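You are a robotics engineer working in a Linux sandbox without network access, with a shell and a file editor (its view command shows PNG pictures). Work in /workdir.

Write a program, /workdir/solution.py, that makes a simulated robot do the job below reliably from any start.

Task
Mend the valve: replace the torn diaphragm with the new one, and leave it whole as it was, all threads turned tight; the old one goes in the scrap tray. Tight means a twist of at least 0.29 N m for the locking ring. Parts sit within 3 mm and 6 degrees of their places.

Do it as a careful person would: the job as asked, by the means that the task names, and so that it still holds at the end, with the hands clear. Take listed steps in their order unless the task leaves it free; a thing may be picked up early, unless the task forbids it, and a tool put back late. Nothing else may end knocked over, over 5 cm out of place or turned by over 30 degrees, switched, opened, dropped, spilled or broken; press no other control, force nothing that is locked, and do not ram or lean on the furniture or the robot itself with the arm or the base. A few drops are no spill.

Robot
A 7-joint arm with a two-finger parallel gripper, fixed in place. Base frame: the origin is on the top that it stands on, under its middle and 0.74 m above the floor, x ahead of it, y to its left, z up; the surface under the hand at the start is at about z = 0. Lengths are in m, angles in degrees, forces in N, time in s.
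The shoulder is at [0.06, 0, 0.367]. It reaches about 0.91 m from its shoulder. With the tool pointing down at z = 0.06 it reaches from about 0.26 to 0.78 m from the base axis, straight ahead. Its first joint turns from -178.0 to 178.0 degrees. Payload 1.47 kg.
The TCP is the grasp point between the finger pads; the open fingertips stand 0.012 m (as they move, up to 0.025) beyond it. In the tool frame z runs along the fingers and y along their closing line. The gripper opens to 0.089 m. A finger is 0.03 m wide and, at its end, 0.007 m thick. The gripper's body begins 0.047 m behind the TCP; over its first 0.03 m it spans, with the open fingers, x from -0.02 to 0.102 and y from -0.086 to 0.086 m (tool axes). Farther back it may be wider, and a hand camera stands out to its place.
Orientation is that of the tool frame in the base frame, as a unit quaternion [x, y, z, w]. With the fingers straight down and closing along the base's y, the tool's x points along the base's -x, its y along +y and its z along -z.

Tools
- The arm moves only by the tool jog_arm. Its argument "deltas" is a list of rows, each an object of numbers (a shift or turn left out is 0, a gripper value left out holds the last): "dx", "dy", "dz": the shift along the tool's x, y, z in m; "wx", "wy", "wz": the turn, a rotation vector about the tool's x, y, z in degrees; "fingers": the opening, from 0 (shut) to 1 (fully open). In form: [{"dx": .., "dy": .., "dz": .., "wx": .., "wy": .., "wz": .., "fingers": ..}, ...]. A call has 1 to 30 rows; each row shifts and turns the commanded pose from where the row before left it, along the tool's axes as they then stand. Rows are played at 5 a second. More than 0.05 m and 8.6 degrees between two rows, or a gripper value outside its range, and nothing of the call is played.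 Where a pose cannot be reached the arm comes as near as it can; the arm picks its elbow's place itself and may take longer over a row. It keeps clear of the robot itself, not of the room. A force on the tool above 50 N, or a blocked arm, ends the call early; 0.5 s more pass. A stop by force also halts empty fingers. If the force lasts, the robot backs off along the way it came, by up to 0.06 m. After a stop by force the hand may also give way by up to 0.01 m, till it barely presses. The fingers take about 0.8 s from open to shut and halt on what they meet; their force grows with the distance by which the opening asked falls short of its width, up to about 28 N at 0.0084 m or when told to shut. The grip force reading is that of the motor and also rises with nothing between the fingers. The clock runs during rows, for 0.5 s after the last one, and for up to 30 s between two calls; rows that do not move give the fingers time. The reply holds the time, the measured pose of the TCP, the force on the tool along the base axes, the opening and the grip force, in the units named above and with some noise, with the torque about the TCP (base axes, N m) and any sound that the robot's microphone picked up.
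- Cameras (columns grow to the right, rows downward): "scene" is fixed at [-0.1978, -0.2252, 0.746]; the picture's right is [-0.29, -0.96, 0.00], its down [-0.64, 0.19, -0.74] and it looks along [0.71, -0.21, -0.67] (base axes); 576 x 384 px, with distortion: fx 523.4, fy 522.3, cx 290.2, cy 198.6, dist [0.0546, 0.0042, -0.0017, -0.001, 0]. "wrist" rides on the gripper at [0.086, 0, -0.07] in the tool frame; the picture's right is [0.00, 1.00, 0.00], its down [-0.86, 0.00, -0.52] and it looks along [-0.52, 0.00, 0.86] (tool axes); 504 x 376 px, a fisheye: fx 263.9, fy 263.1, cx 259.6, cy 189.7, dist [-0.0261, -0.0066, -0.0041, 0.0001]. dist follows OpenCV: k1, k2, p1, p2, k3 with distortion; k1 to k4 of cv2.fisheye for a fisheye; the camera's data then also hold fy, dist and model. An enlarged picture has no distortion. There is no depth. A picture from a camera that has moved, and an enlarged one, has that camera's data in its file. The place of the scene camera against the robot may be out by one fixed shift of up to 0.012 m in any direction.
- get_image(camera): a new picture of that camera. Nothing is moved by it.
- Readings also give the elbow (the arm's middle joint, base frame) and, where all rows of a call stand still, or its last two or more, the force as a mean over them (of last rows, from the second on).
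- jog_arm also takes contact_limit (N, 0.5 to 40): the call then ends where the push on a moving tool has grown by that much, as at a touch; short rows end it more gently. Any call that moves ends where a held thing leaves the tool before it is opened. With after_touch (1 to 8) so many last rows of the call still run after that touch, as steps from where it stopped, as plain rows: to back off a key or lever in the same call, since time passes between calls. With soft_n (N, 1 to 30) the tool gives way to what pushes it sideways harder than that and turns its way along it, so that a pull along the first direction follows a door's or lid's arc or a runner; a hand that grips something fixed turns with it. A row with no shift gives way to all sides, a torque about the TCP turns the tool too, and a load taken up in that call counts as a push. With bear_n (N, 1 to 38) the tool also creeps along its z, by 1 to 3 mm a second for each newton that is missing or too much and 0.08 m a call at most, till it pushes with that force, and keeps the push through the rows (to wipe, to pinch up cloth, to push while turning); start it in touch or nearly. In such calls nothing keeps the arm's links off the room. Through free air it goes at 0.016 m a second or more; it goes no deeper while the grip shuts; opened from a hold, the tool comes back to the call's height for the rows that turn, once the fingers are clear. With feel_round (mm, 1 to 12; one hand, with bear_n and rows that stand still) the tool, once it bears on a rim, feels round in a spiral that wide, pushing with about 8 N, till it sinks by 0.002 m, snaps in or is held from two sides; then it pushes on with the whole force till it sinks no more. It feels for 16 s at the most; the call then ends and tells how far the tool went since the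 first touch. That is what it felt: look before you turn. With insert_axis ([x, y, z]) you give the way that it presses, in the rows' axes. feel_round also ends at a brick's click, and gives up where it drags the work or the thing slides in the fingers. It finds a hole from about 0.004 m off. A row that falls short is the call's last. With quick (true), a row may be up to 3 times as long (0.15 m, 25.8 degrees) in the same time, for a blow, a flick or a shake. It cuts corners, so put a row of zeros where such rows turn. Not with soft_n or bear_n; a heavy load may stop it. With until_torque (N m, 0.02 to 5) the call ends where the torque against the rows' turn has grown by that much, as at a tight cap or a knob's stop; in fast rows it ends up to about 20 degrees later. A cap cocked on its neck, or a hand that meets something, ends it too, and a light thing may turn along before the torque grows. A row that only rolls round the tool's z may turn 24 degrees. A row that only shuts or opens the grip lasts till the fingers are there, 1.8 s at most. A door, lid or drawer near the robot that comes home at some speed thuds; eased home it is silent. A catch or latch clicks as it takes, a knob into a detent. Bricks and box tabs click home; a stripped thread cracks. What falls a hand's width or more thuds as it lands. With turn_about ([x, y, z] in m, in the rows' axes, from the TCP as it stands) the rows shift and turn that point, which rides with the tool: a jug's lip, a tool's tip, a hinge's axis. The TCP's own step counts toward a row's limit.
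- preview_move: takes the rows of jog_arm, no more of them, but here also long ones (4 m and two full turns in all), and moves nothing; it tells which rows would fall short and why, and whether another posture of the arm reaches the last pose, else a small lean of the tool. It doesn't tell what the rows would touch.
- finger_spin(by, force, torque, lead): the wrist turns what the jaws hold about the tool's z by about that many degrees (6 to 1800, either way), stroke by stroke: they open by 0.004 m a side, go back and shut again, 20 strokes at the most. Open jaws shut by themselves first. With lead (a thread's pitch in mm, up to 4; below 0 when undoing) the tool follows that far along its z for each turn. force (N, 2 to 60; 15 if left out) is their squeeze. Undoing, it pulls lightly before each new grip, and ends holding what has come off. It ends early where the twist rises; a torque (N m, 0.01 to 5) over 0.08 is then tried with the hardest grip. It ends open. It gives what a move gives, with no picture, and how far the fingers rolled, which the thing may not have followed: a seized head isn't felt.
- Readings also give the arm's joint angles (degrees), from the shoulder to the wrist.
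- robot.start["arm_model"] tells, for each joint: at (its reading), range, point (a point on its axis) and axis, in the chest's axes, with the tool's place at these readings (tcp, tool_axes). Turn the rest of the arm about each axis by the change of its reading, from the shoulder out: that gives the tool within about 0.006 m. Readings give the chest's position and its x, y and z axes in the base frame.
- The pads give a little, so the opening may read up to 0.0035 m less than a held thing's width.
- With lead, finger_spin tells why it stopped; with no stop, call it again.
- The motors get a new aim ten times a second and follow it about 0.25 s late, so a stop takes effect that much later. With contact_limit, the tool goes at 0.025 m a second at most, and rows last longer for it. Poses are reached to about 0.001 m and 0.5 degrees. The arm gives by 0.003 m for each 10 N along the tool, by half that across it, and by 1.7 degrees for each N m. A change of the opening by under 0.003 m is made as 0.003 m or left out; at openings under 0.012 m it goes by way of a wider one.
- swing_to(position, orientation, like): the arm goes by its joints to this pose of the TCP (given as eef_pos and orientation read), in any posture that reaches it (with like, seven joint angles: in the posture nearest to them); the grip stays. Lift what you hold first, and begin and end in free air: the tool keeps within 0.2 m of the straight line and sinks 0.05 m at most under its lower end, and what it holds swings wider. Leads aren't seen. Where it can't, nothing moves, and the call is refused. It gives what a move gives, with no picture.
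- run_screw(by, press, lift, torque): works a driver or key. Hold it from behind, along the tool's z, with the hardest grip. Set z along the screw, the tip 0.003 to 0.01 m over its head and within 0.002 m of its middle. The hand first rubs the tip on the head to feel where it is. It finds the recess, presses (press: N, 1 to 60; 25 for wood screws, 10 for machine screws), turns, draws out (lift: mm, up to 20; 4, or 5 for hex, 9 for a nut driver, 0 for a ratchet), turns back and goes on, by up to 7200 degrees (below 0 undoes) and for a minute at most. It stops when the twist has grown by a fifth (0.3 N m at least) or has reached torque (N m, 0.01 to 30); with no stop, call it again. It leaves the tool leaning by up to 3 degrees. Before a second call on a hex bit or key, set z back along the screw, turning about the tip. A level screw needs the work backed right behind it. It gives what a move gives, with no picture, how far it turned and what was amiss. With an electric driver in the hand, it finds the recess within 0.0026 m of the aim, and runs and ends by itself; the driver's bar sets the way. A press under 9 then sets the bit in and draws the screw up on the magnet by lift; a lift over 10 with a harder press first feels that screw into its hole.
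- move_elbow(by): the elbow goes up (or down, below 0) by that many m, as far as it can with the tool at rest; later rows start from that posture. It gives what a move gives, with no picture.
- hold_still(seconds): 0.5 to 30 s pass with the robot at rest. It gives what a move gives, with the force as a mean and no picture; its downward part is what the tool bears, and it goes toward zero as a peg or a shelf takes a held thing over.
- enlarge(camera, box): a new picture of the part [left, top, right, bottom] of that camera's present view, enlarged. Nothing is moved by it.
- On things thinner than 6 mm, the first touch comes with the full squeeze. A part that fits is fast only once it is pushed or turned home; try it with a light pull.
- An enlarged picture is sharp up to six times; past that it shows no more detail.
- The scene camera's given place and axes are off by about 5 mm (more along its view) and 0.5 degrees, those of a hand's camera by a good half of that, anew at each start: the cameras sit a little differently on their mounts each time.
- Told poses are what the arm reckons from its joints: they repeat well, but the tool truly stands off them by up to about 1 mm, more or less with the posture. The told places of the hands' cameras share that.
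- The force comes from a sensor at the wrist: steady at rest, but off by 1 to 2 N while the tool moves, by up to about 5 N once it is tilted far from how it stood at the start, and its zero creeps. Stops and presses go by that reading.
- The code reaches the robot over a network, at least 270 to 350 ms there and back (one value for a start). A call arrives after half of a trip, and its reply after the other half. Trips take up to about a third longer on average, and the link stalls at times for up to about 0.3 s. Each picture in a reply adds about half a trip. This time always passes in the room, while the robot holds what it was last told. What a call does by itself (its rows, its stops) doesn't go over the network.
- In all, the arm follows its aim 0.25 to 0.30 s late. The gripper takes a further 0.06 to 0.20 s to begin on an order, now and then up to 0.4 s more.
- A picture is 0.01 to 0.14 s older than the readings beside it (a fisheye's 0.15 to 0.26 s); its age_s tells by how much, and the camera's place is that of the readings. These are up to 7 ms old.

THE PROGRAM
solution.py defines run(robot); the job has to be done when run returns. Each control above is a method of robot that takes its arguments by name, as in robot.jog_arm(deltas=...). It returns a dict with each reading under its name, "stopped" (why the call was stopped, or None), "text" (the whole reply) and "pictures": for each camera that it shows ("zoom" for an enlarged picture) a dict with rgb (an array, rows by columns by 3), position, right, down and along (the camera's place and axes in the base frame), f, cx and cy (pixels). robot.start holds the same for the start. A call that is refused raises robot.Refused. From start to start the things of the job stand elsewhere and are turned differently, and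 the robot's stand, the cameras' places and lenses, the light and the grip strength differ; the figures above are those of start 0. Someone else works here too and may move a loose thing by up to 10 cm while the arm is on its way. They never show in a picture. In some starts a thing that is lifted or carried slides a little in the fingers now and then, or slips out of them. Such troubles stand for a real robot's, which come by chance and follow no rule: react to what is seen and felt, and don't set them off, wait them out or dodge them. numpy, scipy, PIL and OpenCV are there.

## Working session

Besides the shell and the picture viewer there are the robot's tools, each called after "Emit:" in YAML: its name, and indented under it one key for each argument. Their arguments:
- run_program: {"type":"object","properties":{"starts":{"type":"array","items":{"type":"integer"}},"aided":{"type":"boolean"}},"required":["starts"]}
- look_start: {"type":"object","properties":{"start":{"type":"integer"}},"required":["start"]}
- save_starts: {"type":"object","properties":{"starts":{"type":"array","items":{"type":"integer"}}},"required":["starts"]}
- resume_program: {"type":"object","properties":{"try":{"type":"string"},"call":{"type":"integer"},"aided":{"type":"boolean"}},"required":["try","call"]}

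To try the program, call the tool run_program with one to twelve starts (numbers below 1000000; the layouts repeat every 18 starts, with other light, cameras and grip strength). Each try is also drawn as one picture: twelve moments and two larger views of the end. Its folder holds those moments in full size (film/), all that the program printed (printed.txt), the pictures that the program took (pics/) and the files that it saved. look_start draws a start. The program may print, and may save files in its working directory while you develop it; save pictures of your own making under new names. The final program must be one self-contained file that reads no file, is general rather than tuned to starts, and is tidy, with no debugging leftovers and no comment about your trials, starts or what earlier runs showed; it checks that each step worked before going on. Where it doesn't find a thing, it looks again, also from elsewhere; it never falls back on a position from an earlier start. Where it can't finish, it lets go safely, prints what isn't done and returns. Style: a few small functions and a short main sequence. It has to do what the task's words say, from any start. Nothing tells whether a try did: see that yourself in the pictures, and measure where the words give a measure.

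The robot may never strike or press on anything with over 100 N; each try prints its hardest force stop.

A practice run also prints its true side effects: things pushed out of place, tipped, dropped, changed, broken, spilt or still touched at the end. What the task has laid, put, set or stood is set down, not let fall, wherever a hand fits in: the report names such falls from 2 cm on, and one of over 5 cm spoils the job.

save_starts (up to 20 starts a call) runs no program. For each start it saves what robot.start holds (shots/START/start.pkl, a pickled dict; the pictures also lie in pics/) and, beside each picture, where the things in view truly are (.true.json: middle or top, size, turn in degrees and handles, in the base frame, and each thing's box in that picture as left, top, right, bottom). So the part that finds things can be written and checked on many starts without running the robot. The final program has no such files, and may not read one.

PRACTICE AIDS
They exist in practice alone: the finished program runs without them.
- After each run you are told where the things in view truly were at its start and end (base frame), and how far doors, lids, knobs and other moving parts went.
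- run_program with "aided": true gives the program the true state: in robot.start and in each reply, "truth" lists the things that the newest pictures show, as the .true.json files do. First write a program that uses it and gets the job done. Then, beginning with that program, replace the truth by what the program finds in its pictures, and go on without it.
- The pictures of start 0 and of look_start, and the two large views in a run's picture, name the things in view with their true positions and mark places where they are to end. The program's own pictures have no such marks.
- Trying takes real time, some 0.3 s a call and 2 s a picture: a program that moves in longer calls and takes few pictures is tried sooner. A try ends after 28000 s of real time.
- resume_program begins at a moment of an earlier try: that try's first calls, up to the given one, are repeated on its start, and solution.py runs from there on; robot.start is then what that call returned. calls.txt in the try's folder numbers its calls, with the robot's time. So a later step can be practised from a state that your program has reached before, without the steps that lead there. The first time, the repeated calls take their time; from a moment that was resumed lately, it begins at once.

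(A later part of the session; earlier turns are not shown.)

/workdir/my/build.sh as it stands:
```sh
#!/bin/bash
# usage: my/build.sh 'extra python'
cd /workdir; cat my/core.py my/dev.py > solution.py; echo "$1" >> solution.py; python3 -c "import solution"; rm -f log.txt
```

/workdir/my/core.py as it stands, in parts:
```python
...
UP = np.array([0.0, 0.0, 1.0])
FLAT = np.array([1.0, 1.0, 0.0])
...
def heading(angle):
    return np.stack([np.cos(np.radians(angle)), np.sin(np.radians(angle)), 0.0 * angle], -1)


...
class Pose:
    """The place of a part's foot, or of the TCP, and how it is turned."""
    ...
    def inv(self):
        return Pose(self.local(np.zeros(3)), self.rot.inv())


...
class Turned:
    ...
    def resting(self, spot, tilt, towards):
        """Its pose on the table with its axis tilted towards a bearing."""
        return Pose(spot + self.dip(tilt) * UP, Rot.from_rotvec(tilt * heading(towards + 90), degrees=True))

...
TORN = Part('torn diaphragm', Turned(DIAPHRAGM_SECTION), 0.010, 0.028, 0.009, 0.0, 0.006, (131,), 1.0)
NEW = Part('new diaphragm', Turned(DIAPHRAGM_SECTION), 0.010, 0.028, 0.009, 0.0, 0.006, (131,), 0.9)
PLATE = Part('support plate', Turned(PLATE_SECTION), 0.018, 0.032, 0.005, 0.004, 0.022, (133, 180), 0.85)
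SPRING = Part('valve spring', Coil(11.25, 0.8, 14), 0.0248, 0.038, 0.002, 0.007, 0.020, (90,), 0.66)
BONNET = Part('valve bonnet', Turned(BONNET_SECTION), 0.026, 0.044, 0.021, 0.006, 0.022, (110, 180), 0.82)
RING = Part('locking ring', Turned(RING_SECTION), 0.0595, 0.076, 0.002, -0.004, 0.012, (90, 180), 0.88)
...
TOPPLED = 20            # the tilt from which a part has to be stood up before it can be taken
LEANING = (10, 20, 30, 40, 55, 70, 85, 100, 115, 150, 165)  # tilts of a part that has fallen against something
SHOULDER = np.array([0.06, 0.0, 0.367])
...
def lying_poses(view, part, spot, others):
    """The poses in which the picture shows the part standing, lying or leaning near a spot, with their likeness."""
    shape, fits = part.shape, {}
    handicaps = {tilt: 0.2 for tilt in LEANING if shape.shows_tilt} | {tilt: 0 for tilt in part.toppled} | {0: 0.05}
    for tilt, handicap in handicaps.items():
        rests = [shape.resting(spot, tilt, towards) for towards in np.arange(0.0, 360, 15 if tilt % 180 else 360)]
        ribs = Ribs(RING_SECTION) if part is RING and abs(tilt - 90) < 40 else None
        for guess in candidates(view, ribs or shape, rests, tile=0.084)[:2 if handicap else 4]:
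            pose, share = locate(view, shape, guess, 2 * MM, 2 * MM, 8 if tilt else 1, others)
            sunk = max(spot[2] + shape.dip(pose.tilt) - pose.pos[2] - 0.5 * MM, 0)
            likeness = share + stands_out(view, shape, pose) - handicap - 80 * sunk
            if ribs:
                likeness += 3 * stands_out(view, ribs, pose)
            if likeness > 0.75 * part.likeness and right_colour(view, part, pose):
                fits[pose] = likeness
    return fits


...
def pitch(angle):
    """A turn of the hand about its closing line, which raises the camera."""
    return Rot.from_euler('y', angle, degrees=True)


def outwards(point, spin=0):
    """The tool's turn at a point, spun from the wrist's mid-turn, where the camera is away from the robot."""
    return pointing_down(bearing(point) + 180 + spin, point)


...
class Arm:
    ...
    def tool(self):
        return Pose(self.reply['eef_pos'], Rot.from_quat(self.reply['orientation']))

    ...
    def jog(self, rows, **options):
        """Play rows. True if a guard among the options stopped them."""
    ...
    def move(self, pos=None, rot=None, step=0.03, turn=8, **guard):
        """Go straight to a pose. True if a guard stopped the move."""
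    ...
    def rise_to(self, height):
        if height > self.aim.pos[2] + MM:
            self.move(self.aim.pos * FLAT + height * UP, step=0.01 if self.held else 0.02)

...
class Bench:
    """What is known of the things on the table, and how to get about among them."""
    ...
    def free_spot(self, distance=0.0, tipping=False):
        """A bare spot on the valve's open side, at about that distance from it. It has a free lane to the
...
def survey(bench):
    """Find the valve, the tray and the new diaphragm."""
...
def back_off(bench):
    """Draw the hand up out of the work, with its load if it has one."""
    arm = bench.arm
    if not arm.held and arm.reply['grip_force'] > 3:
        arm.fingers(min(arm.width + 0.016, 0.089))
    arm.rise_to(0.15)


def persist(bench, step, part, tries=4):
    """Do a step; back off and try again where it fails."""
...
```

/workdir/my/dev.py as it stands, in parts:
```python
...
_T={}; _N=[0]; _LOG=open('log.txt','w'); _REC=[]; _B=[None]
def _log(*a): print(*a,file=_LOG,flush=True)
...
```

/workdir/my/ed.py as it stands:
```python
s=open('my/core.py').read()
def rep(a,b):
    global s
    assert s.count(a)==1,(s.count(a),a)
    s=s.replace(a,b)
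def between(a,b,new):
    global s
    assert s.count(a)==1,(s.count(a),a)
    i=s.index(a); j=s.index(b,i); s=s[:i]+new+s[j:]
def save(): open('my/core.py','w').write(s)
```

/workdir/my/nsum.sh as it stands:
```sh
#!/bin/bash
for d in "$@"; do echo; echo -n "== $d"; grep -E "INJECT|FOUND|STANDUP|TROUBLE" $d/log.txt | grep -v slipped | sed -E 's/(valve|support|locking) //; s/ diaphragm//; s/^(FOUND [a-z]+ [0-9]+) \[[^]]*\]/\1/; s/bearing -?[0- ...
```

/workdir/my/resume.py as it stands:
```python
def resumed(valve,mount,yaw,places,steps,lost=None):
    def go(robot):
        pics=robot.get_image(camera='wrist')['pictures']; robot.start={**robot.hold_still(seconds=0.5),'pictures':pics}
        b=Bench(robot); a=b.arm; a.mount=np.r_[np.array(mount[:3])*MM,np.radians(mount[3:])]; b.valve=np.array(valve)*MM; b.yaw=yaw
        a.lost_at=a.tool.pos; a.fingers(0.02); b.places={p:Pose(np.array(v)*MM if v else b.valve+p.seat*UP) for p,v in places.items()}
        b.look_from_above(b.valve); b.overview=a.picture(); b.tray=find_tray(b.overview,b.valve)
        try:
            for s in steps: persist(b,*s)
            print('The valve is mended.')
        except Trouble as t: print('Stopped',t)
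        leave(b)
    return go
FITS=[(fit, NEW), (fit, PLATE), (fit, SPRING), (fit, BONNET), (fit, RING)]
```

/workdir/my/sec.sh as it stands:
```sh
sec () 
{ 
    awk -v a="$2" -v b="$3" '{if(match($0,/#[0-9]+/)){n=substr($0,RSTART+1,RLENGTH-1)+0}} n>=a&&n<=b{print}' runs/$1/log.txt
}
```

View /workdir/my/t.png

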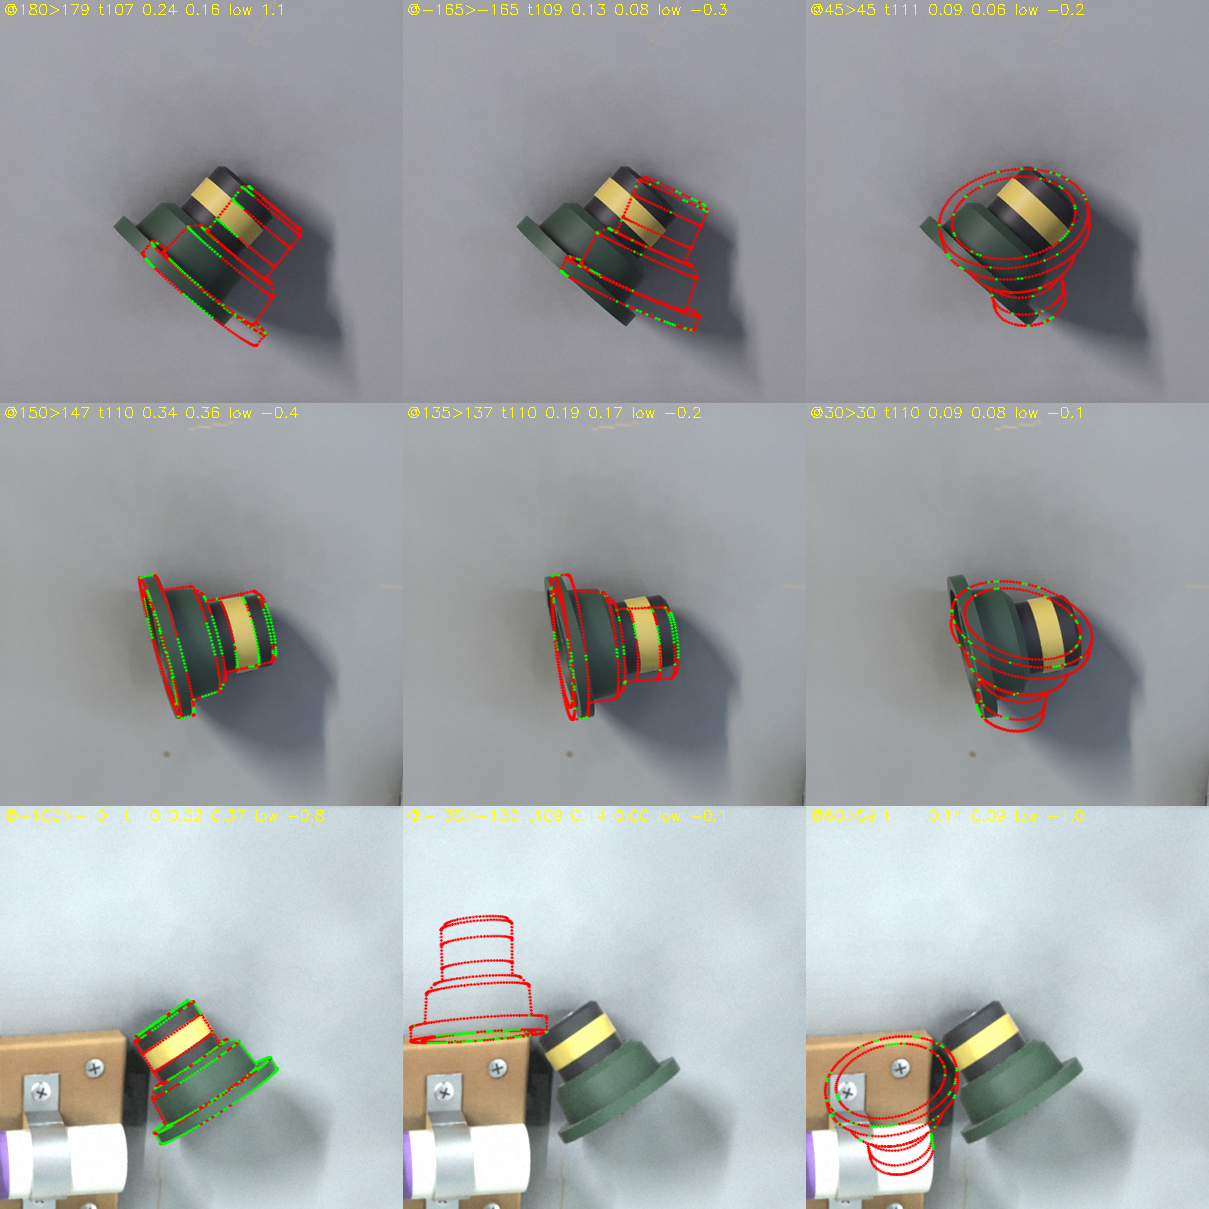

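```bash
cd /workdir; python3 - <<'E'
exec(open('my/ed.py').read())
rep('''        rests = [shape.resting(spot, tilt, towards) for towards in np.arange(0.0, 360, 15 if tilt % 180 else 360)]
''','''        step, count = (360, 1) if tilt in (0, 180) else (15, 2) if handicap else (6, 6)
        rests = [shape.resting(spot, tilt, towards) for towards in np.arange(0.0, 360, step)]
''')
rep("[:2 if handicap else 4]:","[:count]:")
rep("115, 150, 165)  #","115, 150, 165, 180)  #")
save()
E
awk 'length>120' my/core.py; cat my/drops.py; grep -E "MOUNT|set_down" runs/047_start221/log.txt | cut -c1-110
```

```text
NDROPS=12
def _run(robot):
    bench=Bench(robot); arm=bench.arm; survey(bench)
    for p in (RING,BONNET,SPRING,PLATE): persist(bench,park,p)
    persist(bench,scrap,TORN)
    rg=np.random.default_rng(int(abs(bench.valve[0])*1e7)); parts=[SPRING,PLATE,NEW,SPRING,PLATE,BONNET,RING]; bad=set()
    for i in range(NDROPS):
        p=parts[i%len(parts)]
        if p in bad: continue
        try:
            take(bench,p); rot=pointing_down(bench.yaw,bench.valve); top=max(t[2] for t,_ in bench.obstacles())
            arm.rise_to(max(top,0.088)+0.015+bench.in_hand.pos[2]); arm.move(rot=rot)
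            way=(bench.valve-arm.aim.pos)*FLAT; L=np.linalg.norm(way); d=rg.uniform(0.03,max(L-0.03,0.05)); n=max(1,int(np.ceil((L-d)/0.03)))
            st=rot.inv().apply(unit(way)*(L-d)/n); rows=[dict(dx=st[0],dy=st[1],dz=st[2]) for _ in range(n)]
            rows[max(0,n-2)]['fingers']=min(1,(p.width+0.012)/0.089); rows+=[{},{'fingers':0}]
            _log('INJECT',p.name,'dist',round(d,3),'call',_N[0])
            try: arm.jog(rows)
            except Trouble: pass
            arm.aim=Pose(arm.tool.pos,rot); back_off(bench)
            persist(bench,park,p,tries=3); _log('RESULT ok',p.name,_N[0])
        except Trouble as t:
            _log('RESULT FAIL',p.name,_N[0],t,_T[p.name]['centre'],_T[p.name]['tilt'],'valve',bench.valve.round(3)); bad.add(p); back_off(bench); bench.places.setdefault(p,Pose(np.array(_T[p.name]['centre'])*FLAT))
            if arm.held: break
MOUNT [-0.4 0.4 -3.0] [0.02 0.11 0.07] valve [481.3 -268.0 66.0] yaw 41.0
  SEE #107 locking ring set_down<park share 0.73 at [421.2 -492.0 0.0] tilt 0.1 dguess [-0.1 1.0 0.0] err [1.1
```

```bash
cd /workdir; my/build.sh "$(cat my/resume.py)
IN={p:None for p in (TORN,PLATE,SPRING)}
_run=resumed([481.3,-268.0,66],[-0.4,0.4,-3.0,0.02,0.11,0.07],41.0,{**IN,NEW:[540,-448,0],RING:[421,-492,0]},[(park,BONNET)])"
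```

```text
(no output)
```

Emit:
resume_program:
  try: "047_start221"
  call: 124
  aided: true

```text
start 221: the program ran to its end; ended at 508 s after 96 calls; force stops 0; side effects: none; picture: runs/048_start221/film.png
truly, at the start (base frame, m): new diaphragm middle [0.54, -0.448, 0.011], turned -155.0 degrees; valve bonnet middle [0.481, -0.269, 0.093], turned -45.0 degrees; locking ring middle [0.481, -0.269, 0.074], turned -45.0 degrees; valve scrap top [0.693, -0.41, 0.004], turned -45.0 degrees; leaflet middle [0.687, -0.086, 0.133], turned -50.0 degrees; scrap tray middle [0.693, -0.41, 0.012], turned -45.0 degrees
truly, at the end (base frame, m): new diaphragm middle [0.54, -0.448, 0.011], turned -155.0 degrees; support plate middle [0.481, -0.269, 0.077], turned -45.0 degrees; valve spring middle [0.481, -0.269, 0.08], turned -45.0 degrees; valve bonnet middle [0.322, -0.263, 0.021], turned -121.0 degrees; locking ring middle [0.42, -0.493, 0.012], turned 114.0 degrees; torn diaphragm middle [0.481, -0.269, 0.077], turned -45.0 degrees; valve scrap top [0.693, -0.41, 0.004], turned -45.0 degrees; leaflet middle [0.687, -0.086, 0.133], turned -50.0 degrees
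Trying again, as the arm was stopped: stopped in row 8: the held thing left the tool; the commanded pose is now the measured one.
The valve is mended.
```

```bash
cd /workdir; grep -E "FOUND|STANDUP|TROUBLE|RECOG.*true" runs/048_start221/log.txt | cut -c1-140 | head -32
```

```text
  RECOG valve bonnet 12 [249.1 -231.0 0.0] true -> 1.47 tilt 180 err [0.7 -0.7 -2.3]
  RECOG valve bonnet 15 [240.7 -233.7 0.0] true -> 1.55 tilt 179 err [0.5 -0.7 -2.1]
FOUND valve bonnet 15 [240.2 -233.7 41.4] tilt 179 bearing 9 err [0.5 -0.7 -2.1] true [-159.1 184.7 23.0] 177
STANDUP valve bonnet 15
TROUBLE 26 the arm was stopped: stopped in row 8: the held thing left the tool; the commanded pose is now the measured one
  RECOG valve bonnet 35 [355.3 -382.0 0.0] true -> 1.12 tilt 110 err [0.1 0.5 -0.2]
  RECOG valve bonnet 38 [358.1 -379.5 0.0] true -> 1.18 tilt 110 err [-0.4 -0.4 0.2]
FOUND valve bonnet 38 [344.1 -394.1 26.2] tilt 110 bearing 45 err [-0.4 -0.4 0.2] true [-166.5 -3.6 19.0] 110
STANDUP valve bonnet 38
  RECOG valve bonnet 61 [371.3 -342.0 0.0] true -> 1.18 tilt 0 err [0.6 0.4 -0.4]
  RECOG valve bonnet 64 [373.6 -340.6 0.0] true -> 1.21 tilt 0 err [1.0 0.6 -0.4]
FOUND valve bonnet 64 [374.0 -340.4 0.1] tilt 0 bearing 98 err [1.0 0.6 -0.4] true [-129.6 16.0 21.0] 0
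```

```bash
cd /workdir; cp my/core.py my/core_v8.py; cat > my/tumble.py <<'E'
NDROPS=10
def _run(robot):
    bench=Bench(robot); arm=bench.arm; survey(bench)
    for p in (RING,BONNET,SPRING,PLATE): persist(bench,park,p)
    persist(bench,scrap,TORN)
    rg=np.random.default_rng(int(abs(bench.valve[0])*1e7)); parts=[RING,BONNET,SPRING,PLATE,NEW]; bad=set()
    for i in range(NDROPS):
        p=parts[i%len(parts)]
        if p in bad: continue
        try:
            persist(bench,take,p); spot=bench.free_spot(rg.uniform(0.15,0.25),tipping=True)
            arm.rise_to(0.15); arm.move(spot+0.15*UP,outwards(spot,rg.uniform(-40,40))); rot=arm.aim.rot
            arm.move(rot=rot*pitch(rg.uniform(20,50)))
            st=arm.aim.rot.inv().apply(0.025*heading(rg.uniform(0,360))); r=dict(dx=st[0],dy=st[1],dz=st[2],wy=float(rg.uniform(-8,8)))
            rows=[dict(r,fingers=min(1,(p.width+0.016)/0.089)),dict(r),{},{},{},{'fingers':0}]
            _log('INJECT',p.name,'call',_N[0])
            try: arm.jog(rows)
            except Trouble: pass
            arm.held=None; arm.lost_at=arm.tool.pos; arm.aim=arm.tool; arm.move(rot=rot); back_off(bench); bench.shunned.clear()
            persist(bench,park,p,tries=3); _log('RESULT ok',p.name,_N[0])
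        except Trouble as t:
            _log('RESULT FAIL',p.name,_N[0],t,_T[p.name]['centre'],_T[p.name]['tilt'],'valve',bench.valve.round(3)); bad.add(p); back_off(bench); bench.places.setdefault(p,Pose(np.array(_T[p.name]['centre'])*FLAT))
            if arm.held: break
_print=print
def print(*a,**k):
    if 'file' in k: _print(*a,**k)
E
my/build.sh "$(cat my/tumble.py)"
```

```text
(no output)
```

Emit:
run_program:
  starts: [224,225,226,227,228,229,230,231]
  aided: true

```text
start 224: the program ran to its end; ended at 740 s after 384 calls; force stops 0; side effects: valve bonnet is still touched; picture: runs/049_start224/film.png
truly, at the start (base frame, m): new diaphragm middle [0.533, -0.365, 0.011], turned 47.0 degrees; valve bonnet middle [0.41, -0.198, 0.093], turned -45.0 degrees; locking ring middle [0.41, -0.198, 0.074], turned -45.0 degrees; valve scrap top [0.361, -0.303, 0.004], turned -58.0 degrees; leaflet middle [0.588, -0.07, 0.133], turned -49.0 degrees; scrap tray middle [0.361, -0.303, 0.012], turned -58.0 degrees
truly, at the end (base frame, m): new diaphragm middle [0.533, -0.365, 0.011], turned 47.0 degrees; support plate middle [0.393, -0.543, 0.007], turned -36.0 degrees; valve spring middle [0.215, -0.274, 0.007], turned -45.0 degrees; valve bonnet middle [0.331, -0.472, 0.124], turned 28.0 degrees; locking ring middle [0.425, -0.437, 0.012], turned 126.0 degrees; torn diaphragm middle [0.364, -0.301, 0.015], turned -45.0 degrees; valve scrap top [0.361, -0.304, 0.004], turned -58.0 degrees; scrap tray middle [0.361, -0.304, 0.012], turned -58.0 degrees

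start 225: the program ran to its end; ended at 3338 s after 1299 calls; force stops 0; side effects: none; picture: runs/049_start225/film.png
truly, at the start (base frame, m): new diaphragm middle [0.354, -0.369, 0.011], turned -10.0 degrees; valve bonnet middle [0.41, -0.198, 0.093], turned -45.0 degrees; locking ring middle [0.41, -0.198, 0.074], turned -45.0 degrees; valve scrap top [0.622, -0.34, 0.004], turned -45.0 degrees
truly, at the end (base frame, m): new diaphragm middle [0.29, -0.259, 0.011], turned 111.0 degrees; support plate middle [0.289, -0.348, 0.007], turned 98.0 degrees; valve spring middle [0.597, -0.522, 0.007], turned -61.0 degrees; valve bonnet middle [0.395, -0.453, 0.021], turned 153.0 degrees; locking ring middle [0.441, -0.543, 0.012], turned -132.0 degrees; torn diaphragm middle [0.624, -0.337, 0.015], turned -45.0 degrees; valve scrap top [0.623, -0.34, 0.004], turned -45.0 degrees; leaflet middle [0.468, 0.032, 0.133], turned -56.0 degrees; scrap tray middle [0.623, -0.34, 0.012], turned -45.0 degrees

start 226: the program ran to its end; ended at 2718 s after 1375 calls; force stops 0; side effects: valve spring on the floor; picture: runs/049_start226/film.png
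truly, at the start (base frame, m): new diaphragm middle [0.415, -0.479, 0.011], turned 57.0 degrees; valve bonnet middle [0.339, -0.269, 0.093], turned -45.0 degrees; locking ring middle [0.339, -0.269, 0.074], turned -45.0 degrees; valve scrap top [0.551, -0.41, 0.004], turned -45.0 degrees; leaflet middle [0.533, -0.099, 0.133], turned -44.0 degrees
truly, at the end (base frame, m): new diaphragm middle [0.129, -0.329, 0.011], turned -78.0 degrees; support plate middle [0.219, -0.344, 0.007], turned 14.0 degrees; valve bonnet middle [0.31, -0.508, 0.021], turned -88.0 degrees; locking ring middle [0.248, -0.433, 0.012], turned 0.0 degrees; torn diaphragm middle [0.556, -0.408, 0.015], turned -45.0 degrees; valve scrap top [0.552, -0.41, 0.004], turned -45.0 degrees; scrap tray middle [0.552, -0.41, 0.012], turned -45.0 degrees

start 227: the program ran to its end; ended at 2444 s after 1061 calls; force stops 0; side effects: none; picture: runs/049_start227/film.png
truly, at the start (base frame, m): new diaphragm middle [0.499, -0.44, 0.011], turned -176.0 degrees; valve bonnet middle [0.481, -0.269, 0.093], turned -45.0 degrees; locking ring middle [0.481, -0.269, 0.074], turned -45.0 degrees; valve scrap top [0.693, -0.41, 0.004], turned -45.0 degrees; leaflet middle [0.614, -0.038, 0.133], turned -58.0 degrees; clay plant pot middle [0.347, 0.304, 0.07], turned -115.0 degrees
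truly, at the end (base frame, m): new diaphragm middle [0.391, -0.449, 0.011], turned -35.0 degrees; support plate middle [0.466, -0.509, 0.007], turned 143.0 degrees; valve bonnet middle [0.33, -0.374, 0.021], turned -120.0 degrees; locking ring middle [0.241, -0.314, 0.012], turned 133.0 degrees; torn diaphragm middle [0.673, -0.403, 0.015], turned -48.0 degrees; valve scrap top [0.698, -0.41, 0.004], turned -45.0 degrees; scrap tray middle [0.698, -0.41, 0.012], turned -45.0 degrees

start 228: the program ran to its end; ended at 2035 s after 953 calls; force stops 0; side effects: none; picture: runs/049_start228/film.png
truly, at the start (base frame, m): new diaphragm middle [0.356, -0.394, 0.011], turned 122.0 degrees; valve bonnet middle [0.375, -0.163, 0.093], turned -45.0 degrees; locking ring middle [0.375, -0.163, 0.074], turned -45.0 degrees; valve scrap top [0.587, -0.304, 0.004], turned -45.0 degrees
truly, at the end (base frame, m): new diaphragm middle [0.39, -0.462, 0.011], turned -77.0 degrees; support plate middle [0.464, -0.523, 0.007], turned 58.0 degrees; valve spring middle [0.465, -0.417, 0.007], turned 88.0 degrees; valve bonnet middle [0.212, -0.295, 0.021], turned -38.0 degrees; locking ring middle [0.299, -0.328, 0.012], turned -136.0 degrees; scrap tray middle [0.587, -0.304, 0.012], turned -45.0 degrees

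start 229: the program ran to its end; ended at 2779 s after 1170 calls; force stops 0; side effects: none; picture: runs/049_start229/film.png
truly, at the start (base frame, m): new diaphragm middle [0.416, -0.19, 0.011], turned -90.0 degrees; valve bonnet middle [0.304, -0.233, 0.093], turned -45.0 degrees; locking ring middle [0.304, -0.233, 0.074], turned -45.0 degrees; valve scrap top [0.516, -0.375, 0.004], turned -45.0 degrees
truly, at the end (base frame, m): new diaphragm middle [0.124, -0.323, 0.011], turned -95.0 degrees; support plate middle [0.305, -0.429, 0.007], turned -83.0 degrees; valve spring middle [0.214, -0.324, 0.007], turned 174.0 degrees; valve bonnet middle [0.203, -0.421, 0.021], turned 42.0 degrees; locking ring middle [0.394, -0.534, 0.012], turned 129.0 degrees; torn diaphragm middle [0.519, -0.371, 0.015], turned -45.0 degrees; valve scrap top [0.516, -0.375, 0.004], turned -45.0 degrees; scrap tray middle [0.516, -0.375, 0.012], turned -45.0 degrees

start 230: the program ran to its end; ended at 2643 s after 1154 calls; force stops 0; side effects: none; picture: runs/049_start230/film.png
truly, at the start (base frame, m): new diaphragm middle [0.362, -0.36, 0.011], turned -131.0 degrees; valve bonnet middle [0.41, -0.198, 0.093], turned -45.0 degrees; locking ring middle [0.41, -0.198, 0.074], turned -45.0 degrees; valve scrap top [0.563, -0.305, 0.004], turned 52.0 degrees; leaflet middle [0.654, -0.085, 0.133], turned -41.0 degrees; scrap tray middle [0.563, -0.305, 0.012], turned 52.0 degrees
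truly, at the end (base frame, m):

start 231: the program ran to its end; ended at 2911 s after 1438 calls; force stops 0; side effects: valve spring on the floor; picture: runs/049_start231/film.png
truly, at the start (base frame, m): new diaphragm middle [0.445, -0.517, 0.011], turned -124.0 degrees; valve bonnet middle [0.445, -0.304, 0.093], turned -45.0 degrees; locking ring middle [0.445, -0.304, 0.074], turned -45.0 degrees; valve scrap top [0.658, -0.446, 0.004], turned -45.0 degrees; leaflet middle [0.526, -0.031, 0.133], turned -49.0 degrees; clay plant pot middle [0.311, 0.269, 0.07], turned -115.0 degrees
truly, at the end (base frame, m): new diaphragm middle [0.385, -0.499, 0.011], turned -140.0 degrees; support plate middle [0.37, -0.404, 0.007], turned 126.0 degrees; valve bonnet middle [0.13, -0.318, 0.021], turned 81.0 degrees; locking ring middle [0.221, -0.349, 0.012], turned 120.0 degrees; torn diaphragm middle [0.634, -0.435, 0.015], turned -46.0 degrees; valve scrap top [0.658, -0.446, 0.004], turned -45.0 degrees; scrap tray middle [0.658, -0.446, 0.012], turned -45.0 degrees
```

```bash
cd /workdir; grep -h "RESULT" runs/049_*/log.txt | cut -d' ' -f1-4 | sort | uniq -c; grep "RESULT FAIL" runs/049_*/log.txt; W=330 my/nsum.sh runs/049_* | sed -E 's/ err \[[^]]*\] true \[[^]]*\]//g' | grep -vE "^[a-z]+ \| F [a-z]+ [0-9]+ t[01] (0|180)$"
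```

```text
      1 RESULT FAIL support plate
      3 RESULT FAIL valve bonnet
      5 RESULT FAIL valve spring
     15 RESULT ok locking ring
     14 RESULT ok new diaphragm
     12 RESULT ok support plate
     10 RESULT ok valve bonnet
      5 RESULT ok valve spring
runs/049_start224/log.txt:RESULT FAIL valve bonnet 383 something is in the way of the valve bonnet [0.331, -0.472, 0.027] 18 valve [ 0.41  -0.198  0.066]
runs/049_start225/log.txt:RESULT FAIL valve spring 762 the fingers cannot get round the valve spring [0.597, -0.522, 0.007] 180 valve [ 0.41  -0.198  0.066]
runs/049_start226/log.txt:RESULT FAIL valve spring 887 the valve spring cannot be found [1.062, -2.249, -0.728] 90 valve [ 0.34  -0.268  0.066]
runs/049_start227/log.txt:RESULT FAIL valve spring 416 the valve spring slipped out of the fingers [0.377, -0.444, 0.014] 108 valve [ 0.481 -0.269  0.066]
runs/049_start228/log.txt:RESULT FAIL valve bonnet 346 the valve bonnet slipped out of the fingers [0.212, -0.295, 0.021] 0 valve [ 0.375 -0.163  0.066]
runs/049_start229/log.txt:RESULT FAIL valve bonnet 600 the valve bonnet slipped out of the fingers [0.203, -0.421, 0.021] 0 valve [ 0.304 -0.233  0.066]
runs/049_start230/log.txt:RESULT FAIL valve spring 628 the arm does not reach there [0.402, -0.75, 0.007] 0 valve [ 0.41  -0.198  0.066]
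runs/049_start230/log.txt:RESULT FAIL support plate 651 the support plate slipped out of the fingers [0.18, -0.256, 0.015] 122 valve [ 0.41  -0.198  0.066]
runs/049_start231/log.txt:RESULT FAIL valve spring 1321 the valve spring cannot be found [0.442, -0.612, -0.728] 90 valve [ 0.445 -0.305  0.066]

== runs/049_start224
ring | F ring 251 t2 3
bonnet | F bonnet 304 t18 18 | T 371 something is in the way of the bonnet | T 377 something is in the way of the bonnet | T 383 something is in the way of the bonnet

== runs/049_start225
ring | F ring 344 t177 175 | F ring 377 t178 175 | F ring 410 t180 180 | SU | F ring 436 t90 90 | SU | F ring 462 t0 0
bonnet | F bonnet 525 t110 110 | SU | F bonnet 551 t0 0
spring | F spring 604 t0 180 | T 661 the fingers cannot get round the spring | T 713 the fingers cannot get round the spring | T 762 the fingers cannot get round the spring
new | F new 848 t132 131 | SU | F new 874 t0 0
ring | F ring 971 t176 175 | F ring 1009 t180 180 | F ring 1048 t180 180 | SU | F ring 1074 t90 90 | SU | F ring 1100 t0 0

== runs/049_start226
ring | F ring 248 t177 177 | F ring 285 t178 177 | F ring 332 t0 0
bonnet | F bonnet 393 t110 110 | SU | F bonnet 419 t0 0
spring | T 605 the spring cannot be found | NOTFOUND spring 605  true [-822 -1941 -728] 90 | T 759 the spring cannot be found | NOTFOUND spring 759  true [-822 -1941 -728] 90 | T 887 the spring cannot be found | NOTFOUND spring 887  true [-822 -1941 -728] 90
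new | F new 986 t131 132 | SU | F new 1012 t0 0
ring | F ring 1079 t180 25 | SU | F ring 1105 t90 90 | SU | F ring 1131 t1 0
new | F new 1321 t131 131 | SU | F new 1347 t0 0

== runs/049_start227
bonnet | F bonnet 305 t110 110 | F bonnet 347 t110 110 | SU | F bonnet 373 t0 0
new | F new 515 t57 57 | T 540 the fingers missed the spring | F spring 568 t88 90 | SU | F spring 594 t93 90 | SU | F spring 621 t0 180 | F new 657 t131 131 | SU | F new
ring | F ring 746 t180 180 | SU | F ring 772 t90 90 | SU | F ring 798 t0 0
bonnet | F bonnet 856 t109 109 | SU | F bonnet 882 t0 0
new | F new 1014 t132 132 | SU | F new 1040 t0 0

== runs/049_start228
ring | F ring 237 t180 23 | SU | F ring 263 t90 90 | SU | F ring 289 t0 0 | F ring 304 t0 0
spring | F spring 379 t0 0 | F spring 414 t0 0
ring | F ring 600 t180 180 | SU | F ring 626 t90 90 | SU | F ring 652 t0 0
plate | F plate 779 t134 134 | SU | F plate 805 t0 0 | F plate 836 t135 135 | SU | F plate 862 t0 0

== runs/049_start229 | F ring 224 t0 0
ring | F ring 351 t164 163 | F spring 480 t0 0 | F ring 532 t90 90 | SU | F ring 558 t0 0
new | F new 752 t131 131 | SU | F new 778 t0 0
ring | F ring 837 t180 180 | SU | F ring 863 t90 90 | SU | F ring 889 t0 0
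spring | F spring 951 t90 90 | SU | F spring 977 t0 0
new | F new 1094 t132 132 | SU | F new 1120 t132 132 | SU | F new 1146 t0 0

== runs/049_start230
ring | F ring 249 t177 177 | F ring 286 t178 177 | F plate 302 t0 0 | F ring 342 t180 180 | SU | F ring 368 t90 90 | SU | F ring 394 t0 err [-0 -0 0] true [-250
bonnet | F bonnet 446 t0 0 | F bonnet 478 t0 0
spring | F spring 561 t90 90 | SU | T 571 the arm was stopped: stopped in row 15: the held thing left the tool; the commanded pose is now the measured one | F spring 625 t0 0 | T 627 the arm does not reach there | T 628 the arm does not reach there
new | F new 693 t131 131 | SU | F new 720 t131 131 | SU | F new 746 t0 0
ring | F ring 804 t180 30 | SU | T 810 the arm does not reach there | F ring 822 t180 30 | SU | F ring 848 t90 90 | SU | F ring 874 t0 0
bonnet | F bonnet 948 t110 110 | F ring 964 t0 0 | F bonnet 1008 t110 110 | SU | F bonnet 1034 t0 0
new | F new 1102 t131 131 | SU | F new 1128 t0 0

== runs/049_start231
ring | F ring 256 t179 28 | SU | F ring 282 t90 90 | SU | F ring 308 t0 0
bonnet | F bonnet 366 t110 110 | SU | T 370 the arm does not reach there | F bonnet 379 t110 110 | SU | T 384 the arm does not reach there | F bonnet 393 t110 110 | SU | F bonnet 420 t0 0
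spring | F spring 484 t90 90 | F spring 527 t90 90 | SU | F spring 553 t0 0
new | F new 678 t132 132 | SU | F new 704 t131 131 | SU | F new 730 t0 0
bonnet | F bonnet 855 t110 110 | SU | F bonnet 881 t110 110 | SU | F bonnet 907 t0 0
spring | T 1090 the spring cannot be found | NOTFOUND spring 1090  true [-226 -207 -728] 90 | T 1204 the spring cannot be found | NOTFOUND spring 1204  true [-226 -207 -728] 90 | T 1321 the spring cannot be found | NOTFOUND spring 1321  true [-226 -207 -728] 90
```

```bash
cd /workdir; . my/sec.sh; sec 049_start224 304 378 | grep -v "SEE.*lying" | grep -E "SEE|MOVED|STOP|TROUBLE|FOUND| w2[0-9]\." | cut -c1-190; echo; sec 049_start225 604 630 | grep -v "SEE.*lying" | cut -c1-190; echo; sec 049_start230 625 628 | grep -v "SEE.*lying" | cut -c1-290;  sec 049_start230 804 810 | grep -v "SEE.*lying" | tail -3| cut -c1-290; sec 049_start231 366 370 | grep -v "SEE.*lying" | tail -7| cut -c1-290
```

```text
FOUND valve bonnet 304 [404.2 -556.1 8.3] tilt 18 bearing -50 err [-0.7 -0.1 0.8] true [-243.6 -268.9 27.0] 18
  SEE #310 valve bonnet reach_round<reach_round share 0.85 at [404.7 -555.9 8.0] tilt 18.4 dguess [0.5 0.2 -0.3] err [-0.2 0.1 0.5] ttilt 18
   #315 t627.1 9 contact_limit=3 p[405.1 -557.0 66.6] w44.1 F[0.2, 0.4, -0.1] M0.0 J[-45, 58, -18, 74, 20, 50, 69] STOP 
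  SEE #322 valve bonnet reach_round<reach_round share 0.86 at [404.8 -555.9 7.8] tilt 18.4 dguess [0.1 0.0 -0.2] err [-0.0 0.2 0.2] ttilt 18
   #326 t642.1 8 contact_limit=3 p[404.1 -556.0 70.4] w33.9 F[-0.5, 0.2, 0.2] M0.0 J[-41, 58, -24, 75, 26, 51, 96] STOP 
  SEE #332 valve bonnet reach_round<reach_round share 0.83 at [405.0 -555.5 7.7] tilt 18.2 dguess [0.3 0.3 -0.1] err [0.2 -0.4 0.2] ttilt 18
   #334 t654.4 9 contact_limit=3 p[405.5 -554.4 70.4] w33.9 F[-0.2, 0.6, -0.4] M0.0 J[-48, 56, -14, 76, 15, 49, 41] STOP 
  SEE #340 valve bonnet reach_round<reach_round share 0.80 at [404.3 -554.6 7.7] tilt 18.2 dguess [-0.8 0.9 -0.0] err [0.4 0.5 0.1] ttilt 18
   #342 t665.8 8 contact_limit=3 p[403.8 -554.9 68.4] w33.9 F[-0.2, 0.6, -0.4] M0.01 J[-51, 56, -9, 76, 9, 48, 14] STOP 
  SEE #348 valve bonnet reach_round<reach_round share 0.78 at [402.6 -554.8 7.7] tilt 18.2 dguess [-1.7 -0.1 0.0] err [-0.5 0.2 0.2] ttilt 18
  SEE #358 valve bonnet reach_round<reach_round share 0.82 at [402.7 -554.9 7.6] tilt 18.1 dguess [0.1 -0.1 -0.1] err [-0.4 0.1 0.1] ttilt 18
   #364 t693.8 1  p[402.6 -554.9 54.4] w25.5 F[0.2, 0.6, 0.7] M0.01 J[-55, 57, -4, 76, 4, 46, -12]  
   #365 t695.4 1  p[402.4 -554.8 54.4] w25.5 F[0.1, 0.3, 0.3] M0.01 J[-55, 57, -4, 76, 4, 46, -12]  
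   #366 t697.9 8  p[402.7 -555.2 134.6] w25.5 F[-0.2, 0.2, -0.6] M0.02 J[-54, 48, -4, 77, 4, 53, -12]  
   #367 t701.2 12  p[485.6 -514.1 133.4] w25.5 F[-0.3, 0.2, -0.9] M0.02 J[-36, 54, -21, 71, 19, 58, 77]  
   #368 t705.3 8 contact_limit=5 p[485.6 -513.9 54.7] w25.5 F[-0.3, 0.4, -0.8] M0.01 J[-37, 62, -19, 69, 21, 51, 76]  
   #369 t706.9 10 contact_limit=3 p[485.8 -514.4 54.2] w25.5 F[0.1, 0.1, 0.1] M0.01 J[-37, 62, -19, 69, 21, 51, 76] STOP 
   #370 t708.2 zoom seconds=0.5 p[485.8 -514.4 54.2] w25.5 F[-0.2, 0.2, -0.2] M0.01 J[-37, 62, -19, 69, 21, 51, 76]  
  SEE #371 valve bonnet look_at_load<look_at_load share 0.83 at [485.7 -514.2 8.1] tilt 18.2 dguess [0.1 0.3 0.6] err [-0.0 0.4 0.5] ttilt 18
TROUBLE 371 something is in the way of the valve bonnet
   #372 t711.8 10  p[485.9 -513.4 150.0] w25.5 F[-0.2, 0.4, -0.9] M0.01 J[-36, 52, -21, 70, 19, 59, 77]  
   #373 t715.2 10  p[259.9 -363.0 150.9] w25.5 F[-0.3, 0.4, -1.4] M0.01 J[-27, 9, -33, 140, 9, 31, 69]  
   #374 t719.9 10 contact_limit=5 p[259.0 -363.9 54.1] w25.5 F[0.0, 0.6, -1.1] M0.01 J[-37, 27, -19, 138, 28, 18, 55]  
   #375 t721.2 10 contact_limit=3 p[259.3 -364.2 54.1] w25.5 F[-0.3, 0.3, -0.1] M0.02 J[-37, 27, -19, 138, 28, 18, 55] STOP 
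   #376 t722.6 zoom seconds=0.5 p[259.3 -364.1 54.1] w25.5 F[-0.1, 0.4, 0.0] M0.02 J[-37, 27, -19, 138, 28, 18, 55]  
  SEE #377 valve bonnet look_at_load<look_at_load share 0.84 at [259.2 -363.8 7.7] tilt 18.1 dguess [-0.1 0.2 -0.2] err [-0.5 -0.1 0.2] ttilt 18
TROUBLE 377 something is in the way of the valve bonnet
   #378 t726.1 10  p[259.3 -363.4 150.3] w25.5 F[-0.4, 0.4, -1.2] M0.01 J[-26, 10, -34, 140, 10, 31, 68]  

  LIKE valve spring 604 [595.5 -521.1 0.0] 0.93 tilt 0 err [-0.6 -0.7 -0.9]
  RECOG valve spring 604 [595.5 -521.1 0.0] true -> 0.93 tilt 0 err [-0.6 -0.7 -0.9]
FOUND valve spring 604 [595.4 -521.7 -0.9] tilt 0 bearing 40 err [-0.6 -0.7 -0.9] true [-115.7 -354.1 7.0] 180
   #605 t1769.5 1  p[463.3 -496.5 340.1] w38.1 F[-0.6, -0.2, 0.4] M0.02 J[-60, 36, 14, 65, -8, 79, 85]  
   #606 t1771.6 6  p[508.9 -451.0 341.0] w38.1 F[-0.8, -0.4, 0.7] M0.04 J[-53, 24, 10, 85, -4, 60, 134]  
   #607 t1779.5 18 contact_limit=5 p[589.8 -522.2 201.3] w38.1 F[-0.6, -0.4, 0.4] M0.03 J[-48, 58, 6, 51, -6, 59, 134]  
   #608 t1786.3 15 contact_limit=5 p[589.6 -523.3 52.0] w38.1 F[-0.4, -0.4, 0.3] M0.04 J[-48, 73, 6, 49, -7, 47, 135]  
   #609 t1787.7 zoom seconds=0.5 p[589.5 -523.3 52.1] w38.1 F[-0.4, -0.4, 0.5] M0.04 J[-48, 73, 6, 49, -7, 47, 135]  
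  SEE #610 valve spring reach_round<reach_round share 0.76 at [597.6 -521.3 -0.8] tilt 0.0 dguess [2.2 0.4 0.0] err [1.6 -0.3 -0.8] ttilt 180
   #611 t1789.2 1  p[591.6 -523.2 52.0] w38.1 F[-0.6, -0.2, 0.9] M0.03 J[-47, 74, 6, 48, -7, 47, 135]  
   #612 t1790.3 1  p[592.4 -522.3 50.8] w38.1 F[-0.7, -0.2, 0.7] M0.03 J[-47, 74, 6, 48, -7, 47, 135]  
   #613 t1791.3 1  p[591.5 -522.5 51.2] w38.1 F[-0.4, -0.3, 0.5] M0.03 J[-47, 73, 6, 48, -7, 47, 135]  
   #614 t1792.4 1  p[591.4 -521.2 50.8] w38.1 F[-0.3, -0.3, 0.6] M0.03 J[-47, 73, 6, 49, -7, 47, 135]  
   #615 t1793.4 1  p[591.4 -521.3 50.9] w38.1 F[-0.5, -0.2, 0.6] M0.02 J[-47, 73, 6, 49, -7, 47, 135]  
   #616 t1794.5 1  p[591.4 -522.2 49.9] w38.1 F[-0.4, -0.2, 0.6] M0.03 J[-47, 74, 6, 48, -7, 47, 135]  
   #617 t1795.5 1  p[592.6 -521.4 51.1] w38.1 F[-0.6, -0.3, 0.4] M0.04 J[-47, 73, 6, 48, -7, 47, 135]  
   #618 t1798.0 7 contact_limit=3 p[592.2 -521.9 29.7] w38.1 F[-0.6, 0.1, 1.1] M0.04 J[-47, 77, 6, 45, -7, 47, 135] STOP 
   #619 t1799.2 2  p[591.7 -521.5 49.6] w38.1 F[-0.9, 0.1, 0.1] M0.02 J[-47, 74, 6, 48, -7, 47, 135]  
   #620 t1800.5 1  p[591.9 -521.8 50.4] w32.8 F[-0.6, -0.2, 0.5] M0.03 J[-47, 74, 6, 48, -7, 47, 135]  
   #621 t1802.1 4  p[591.6 -521.6 111.7] w32.8 F[-0.6, -0.2, 0.4] M0.03 J[-47, 66, 6, 52, -6, 51, 134]  
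   #622 t1805.5 12  p[597.4 -515.2 111.8] w32.8 F[-0.5, -0.1, 0.5] M0.02 J[-54, 66, 20, 54, -23, 51, 52]  
   #623 t1808.8 7 contact_limit=5 p[596.7 -515.3 50.8] w32.8 F[-0.4, -0.4, 0.6] M0.03 J[-53, 74, 18, 50, -23, 47, 51]  
   #624 t1810.2 zoom seconds=0.5 p[596.7 -515.1 50.6] w32.8 F[-0.5, 0.0, 0.6] M0.02 J[-53, 74, 19, 50, -23, 47, 51]  
  SEE #625 valve spring reach_round<reach_round share 0.80 at [596.8 -521.1 -0.8] tilt 0.0 dguess [-0.7 0.2 0.0] err [0.8 -0.1 -0.8] ttilt 180
   #626 t1811.7 1  p[596.7 -515.1 50.5] w32.8 F[-0.7, 0.0, 0.7] M0.03 J[-53, 74, 19, 50, -23, 47, 51]  
   #627 t1814.0 6 contact_limit=3 p[597.0 -514.8 29.9] w32.8 F[-0.3, -0.4, 0.9] M0.03 J[-52, 77, 18, 48, -22, 46, 51] STOP 
   #628 t1815.2 2  p[596.7 -514.7 49.8] w32.8 F[-0.6, 0.0, 0.4] M0.02 J[-52, 74, 18, 50, -22, 47, 51]  
   #629 t1817.0 4  p[596.8 -515.3 112.5] w32.8 F[-0.6, -0.4, 0.6] M0.03 J[-53, 66, 18, 54, -20, 50, 51]  
   #630 t1818.7 4  p[593.1 -517.5 112.2] w32.8 F[-0.8, -0.5, 0.4] M0.03 J[-55, 67, 23, 54, -25, 52, 22]  

  LIKE valve spring 625 [402.6 -750.8 0.0] 0.98 tilt 0 err [0.8 -0.5 -0.8]
  RECOG valve spring 625 [402.6 -750.8 0.0] true -> 0.98 tilt 0 err [0.8 -0.5 -0.8]
FOUND valve spring 625 [402.8 -750.5 -0.8] tilt 0 bearing 73 err [0.8 -0.5 -0.8] true [-382.2 -398.0 7.0] 0
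   #626 t1329.3 3  p[321.8 -599.2 339.5] w36.0 F[0.7, -0.1, -0.4] M-0.08 J[-63, 19, -3, 98, 5, 39, 66]  
   #627 t1338.8 23 contact_limit=5 p[399.2 -742.0 206.4] w36.0 F[0.5, 0.0, -0.3] M-0.08 J[-65, 75, -3, 25, 6, 55, 69]  NOTE out of reach, approached as far as the arm can: row 23 (row 23: the arm is stretched; short by 0.009 m and 0.0 degrees)
TROUBLE 627 the arm does not reach there
   #628 t1340.0 1  p[399.1 -742.3 207.0] w36.0 F[0.6, -0.2, -0.3] M-0.08 J[-65, 76, -3, 23, 5, 56, 69]  NOTE out of reach, approached as far as the arm can: row 1 (row 1: the arm is stretched; short by 0.009 m and 0.0 degrees)
TROUBLE 628 the arm does not reach there
RESULT FAIL valve spring 628 the arm does not reach there [0.402, -0.75, 0.007] 0 valve [ 0.41  -0.198  0.066]
STEP take support plate call 628
   #809 t1759.8 2 contact_limit=5 p[400.9 -677.0 178.6] w69.3 F[0.5, 0.0, -0.2] M-0.05 J[-63, 68, 1, 37, 0, 64, -4]  
   #810 t1761.0 14  p[399.6 -675.4 179.0] w69.3 F[0.5, 0.0, -0.7] M-0.06 J[-62, 77, 0, 20, -3, 74, -13]  NOTE out of reach, approached as far as the arm can: row 2 (row 2: the arm is stretched; short by 0.002 m and 4.0 degrees)
TROUBLE 810 the arm does not reach there
STANDUP valve bonnet 366
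   #367 t773.6 1  p[333.4 -592.2 339.4] w62.3 F[0.1, 0.4, 0.1] M-0.01 J[-62, 39, -5, 59, 3, 81, 66]  
   #368 t776.6 swing  p[384.6 -560.1 339.4] w62.3 F[-0.1, -0.1, -0.2] M-0.01 J[-59, 37, 0, 62, 0, 80, -4]  
   #369 t778.2 4  p[385.1 -560.7 340.4] w62.3 F[-0.5, -0.1, 0.3] M0.03 J[-60, 17, 0, 100, 3, 37, -6]  
   #370 t787.8 23 contact_limit=5 p[482.0 -702.0 202.4] w62.3 F[-0.4, 0.3, 0.2] M0.02 J[-59, 77, 0, 21, 2, 56, -4]  NOTE out of reach, approached as far as the arm can: row 23 (row 23: the arm is stretched; short by 0.004 m and 0.0 degrees)
TROUBLE 370 the arm does not reach there
SEARCH valve bonnet 370
```

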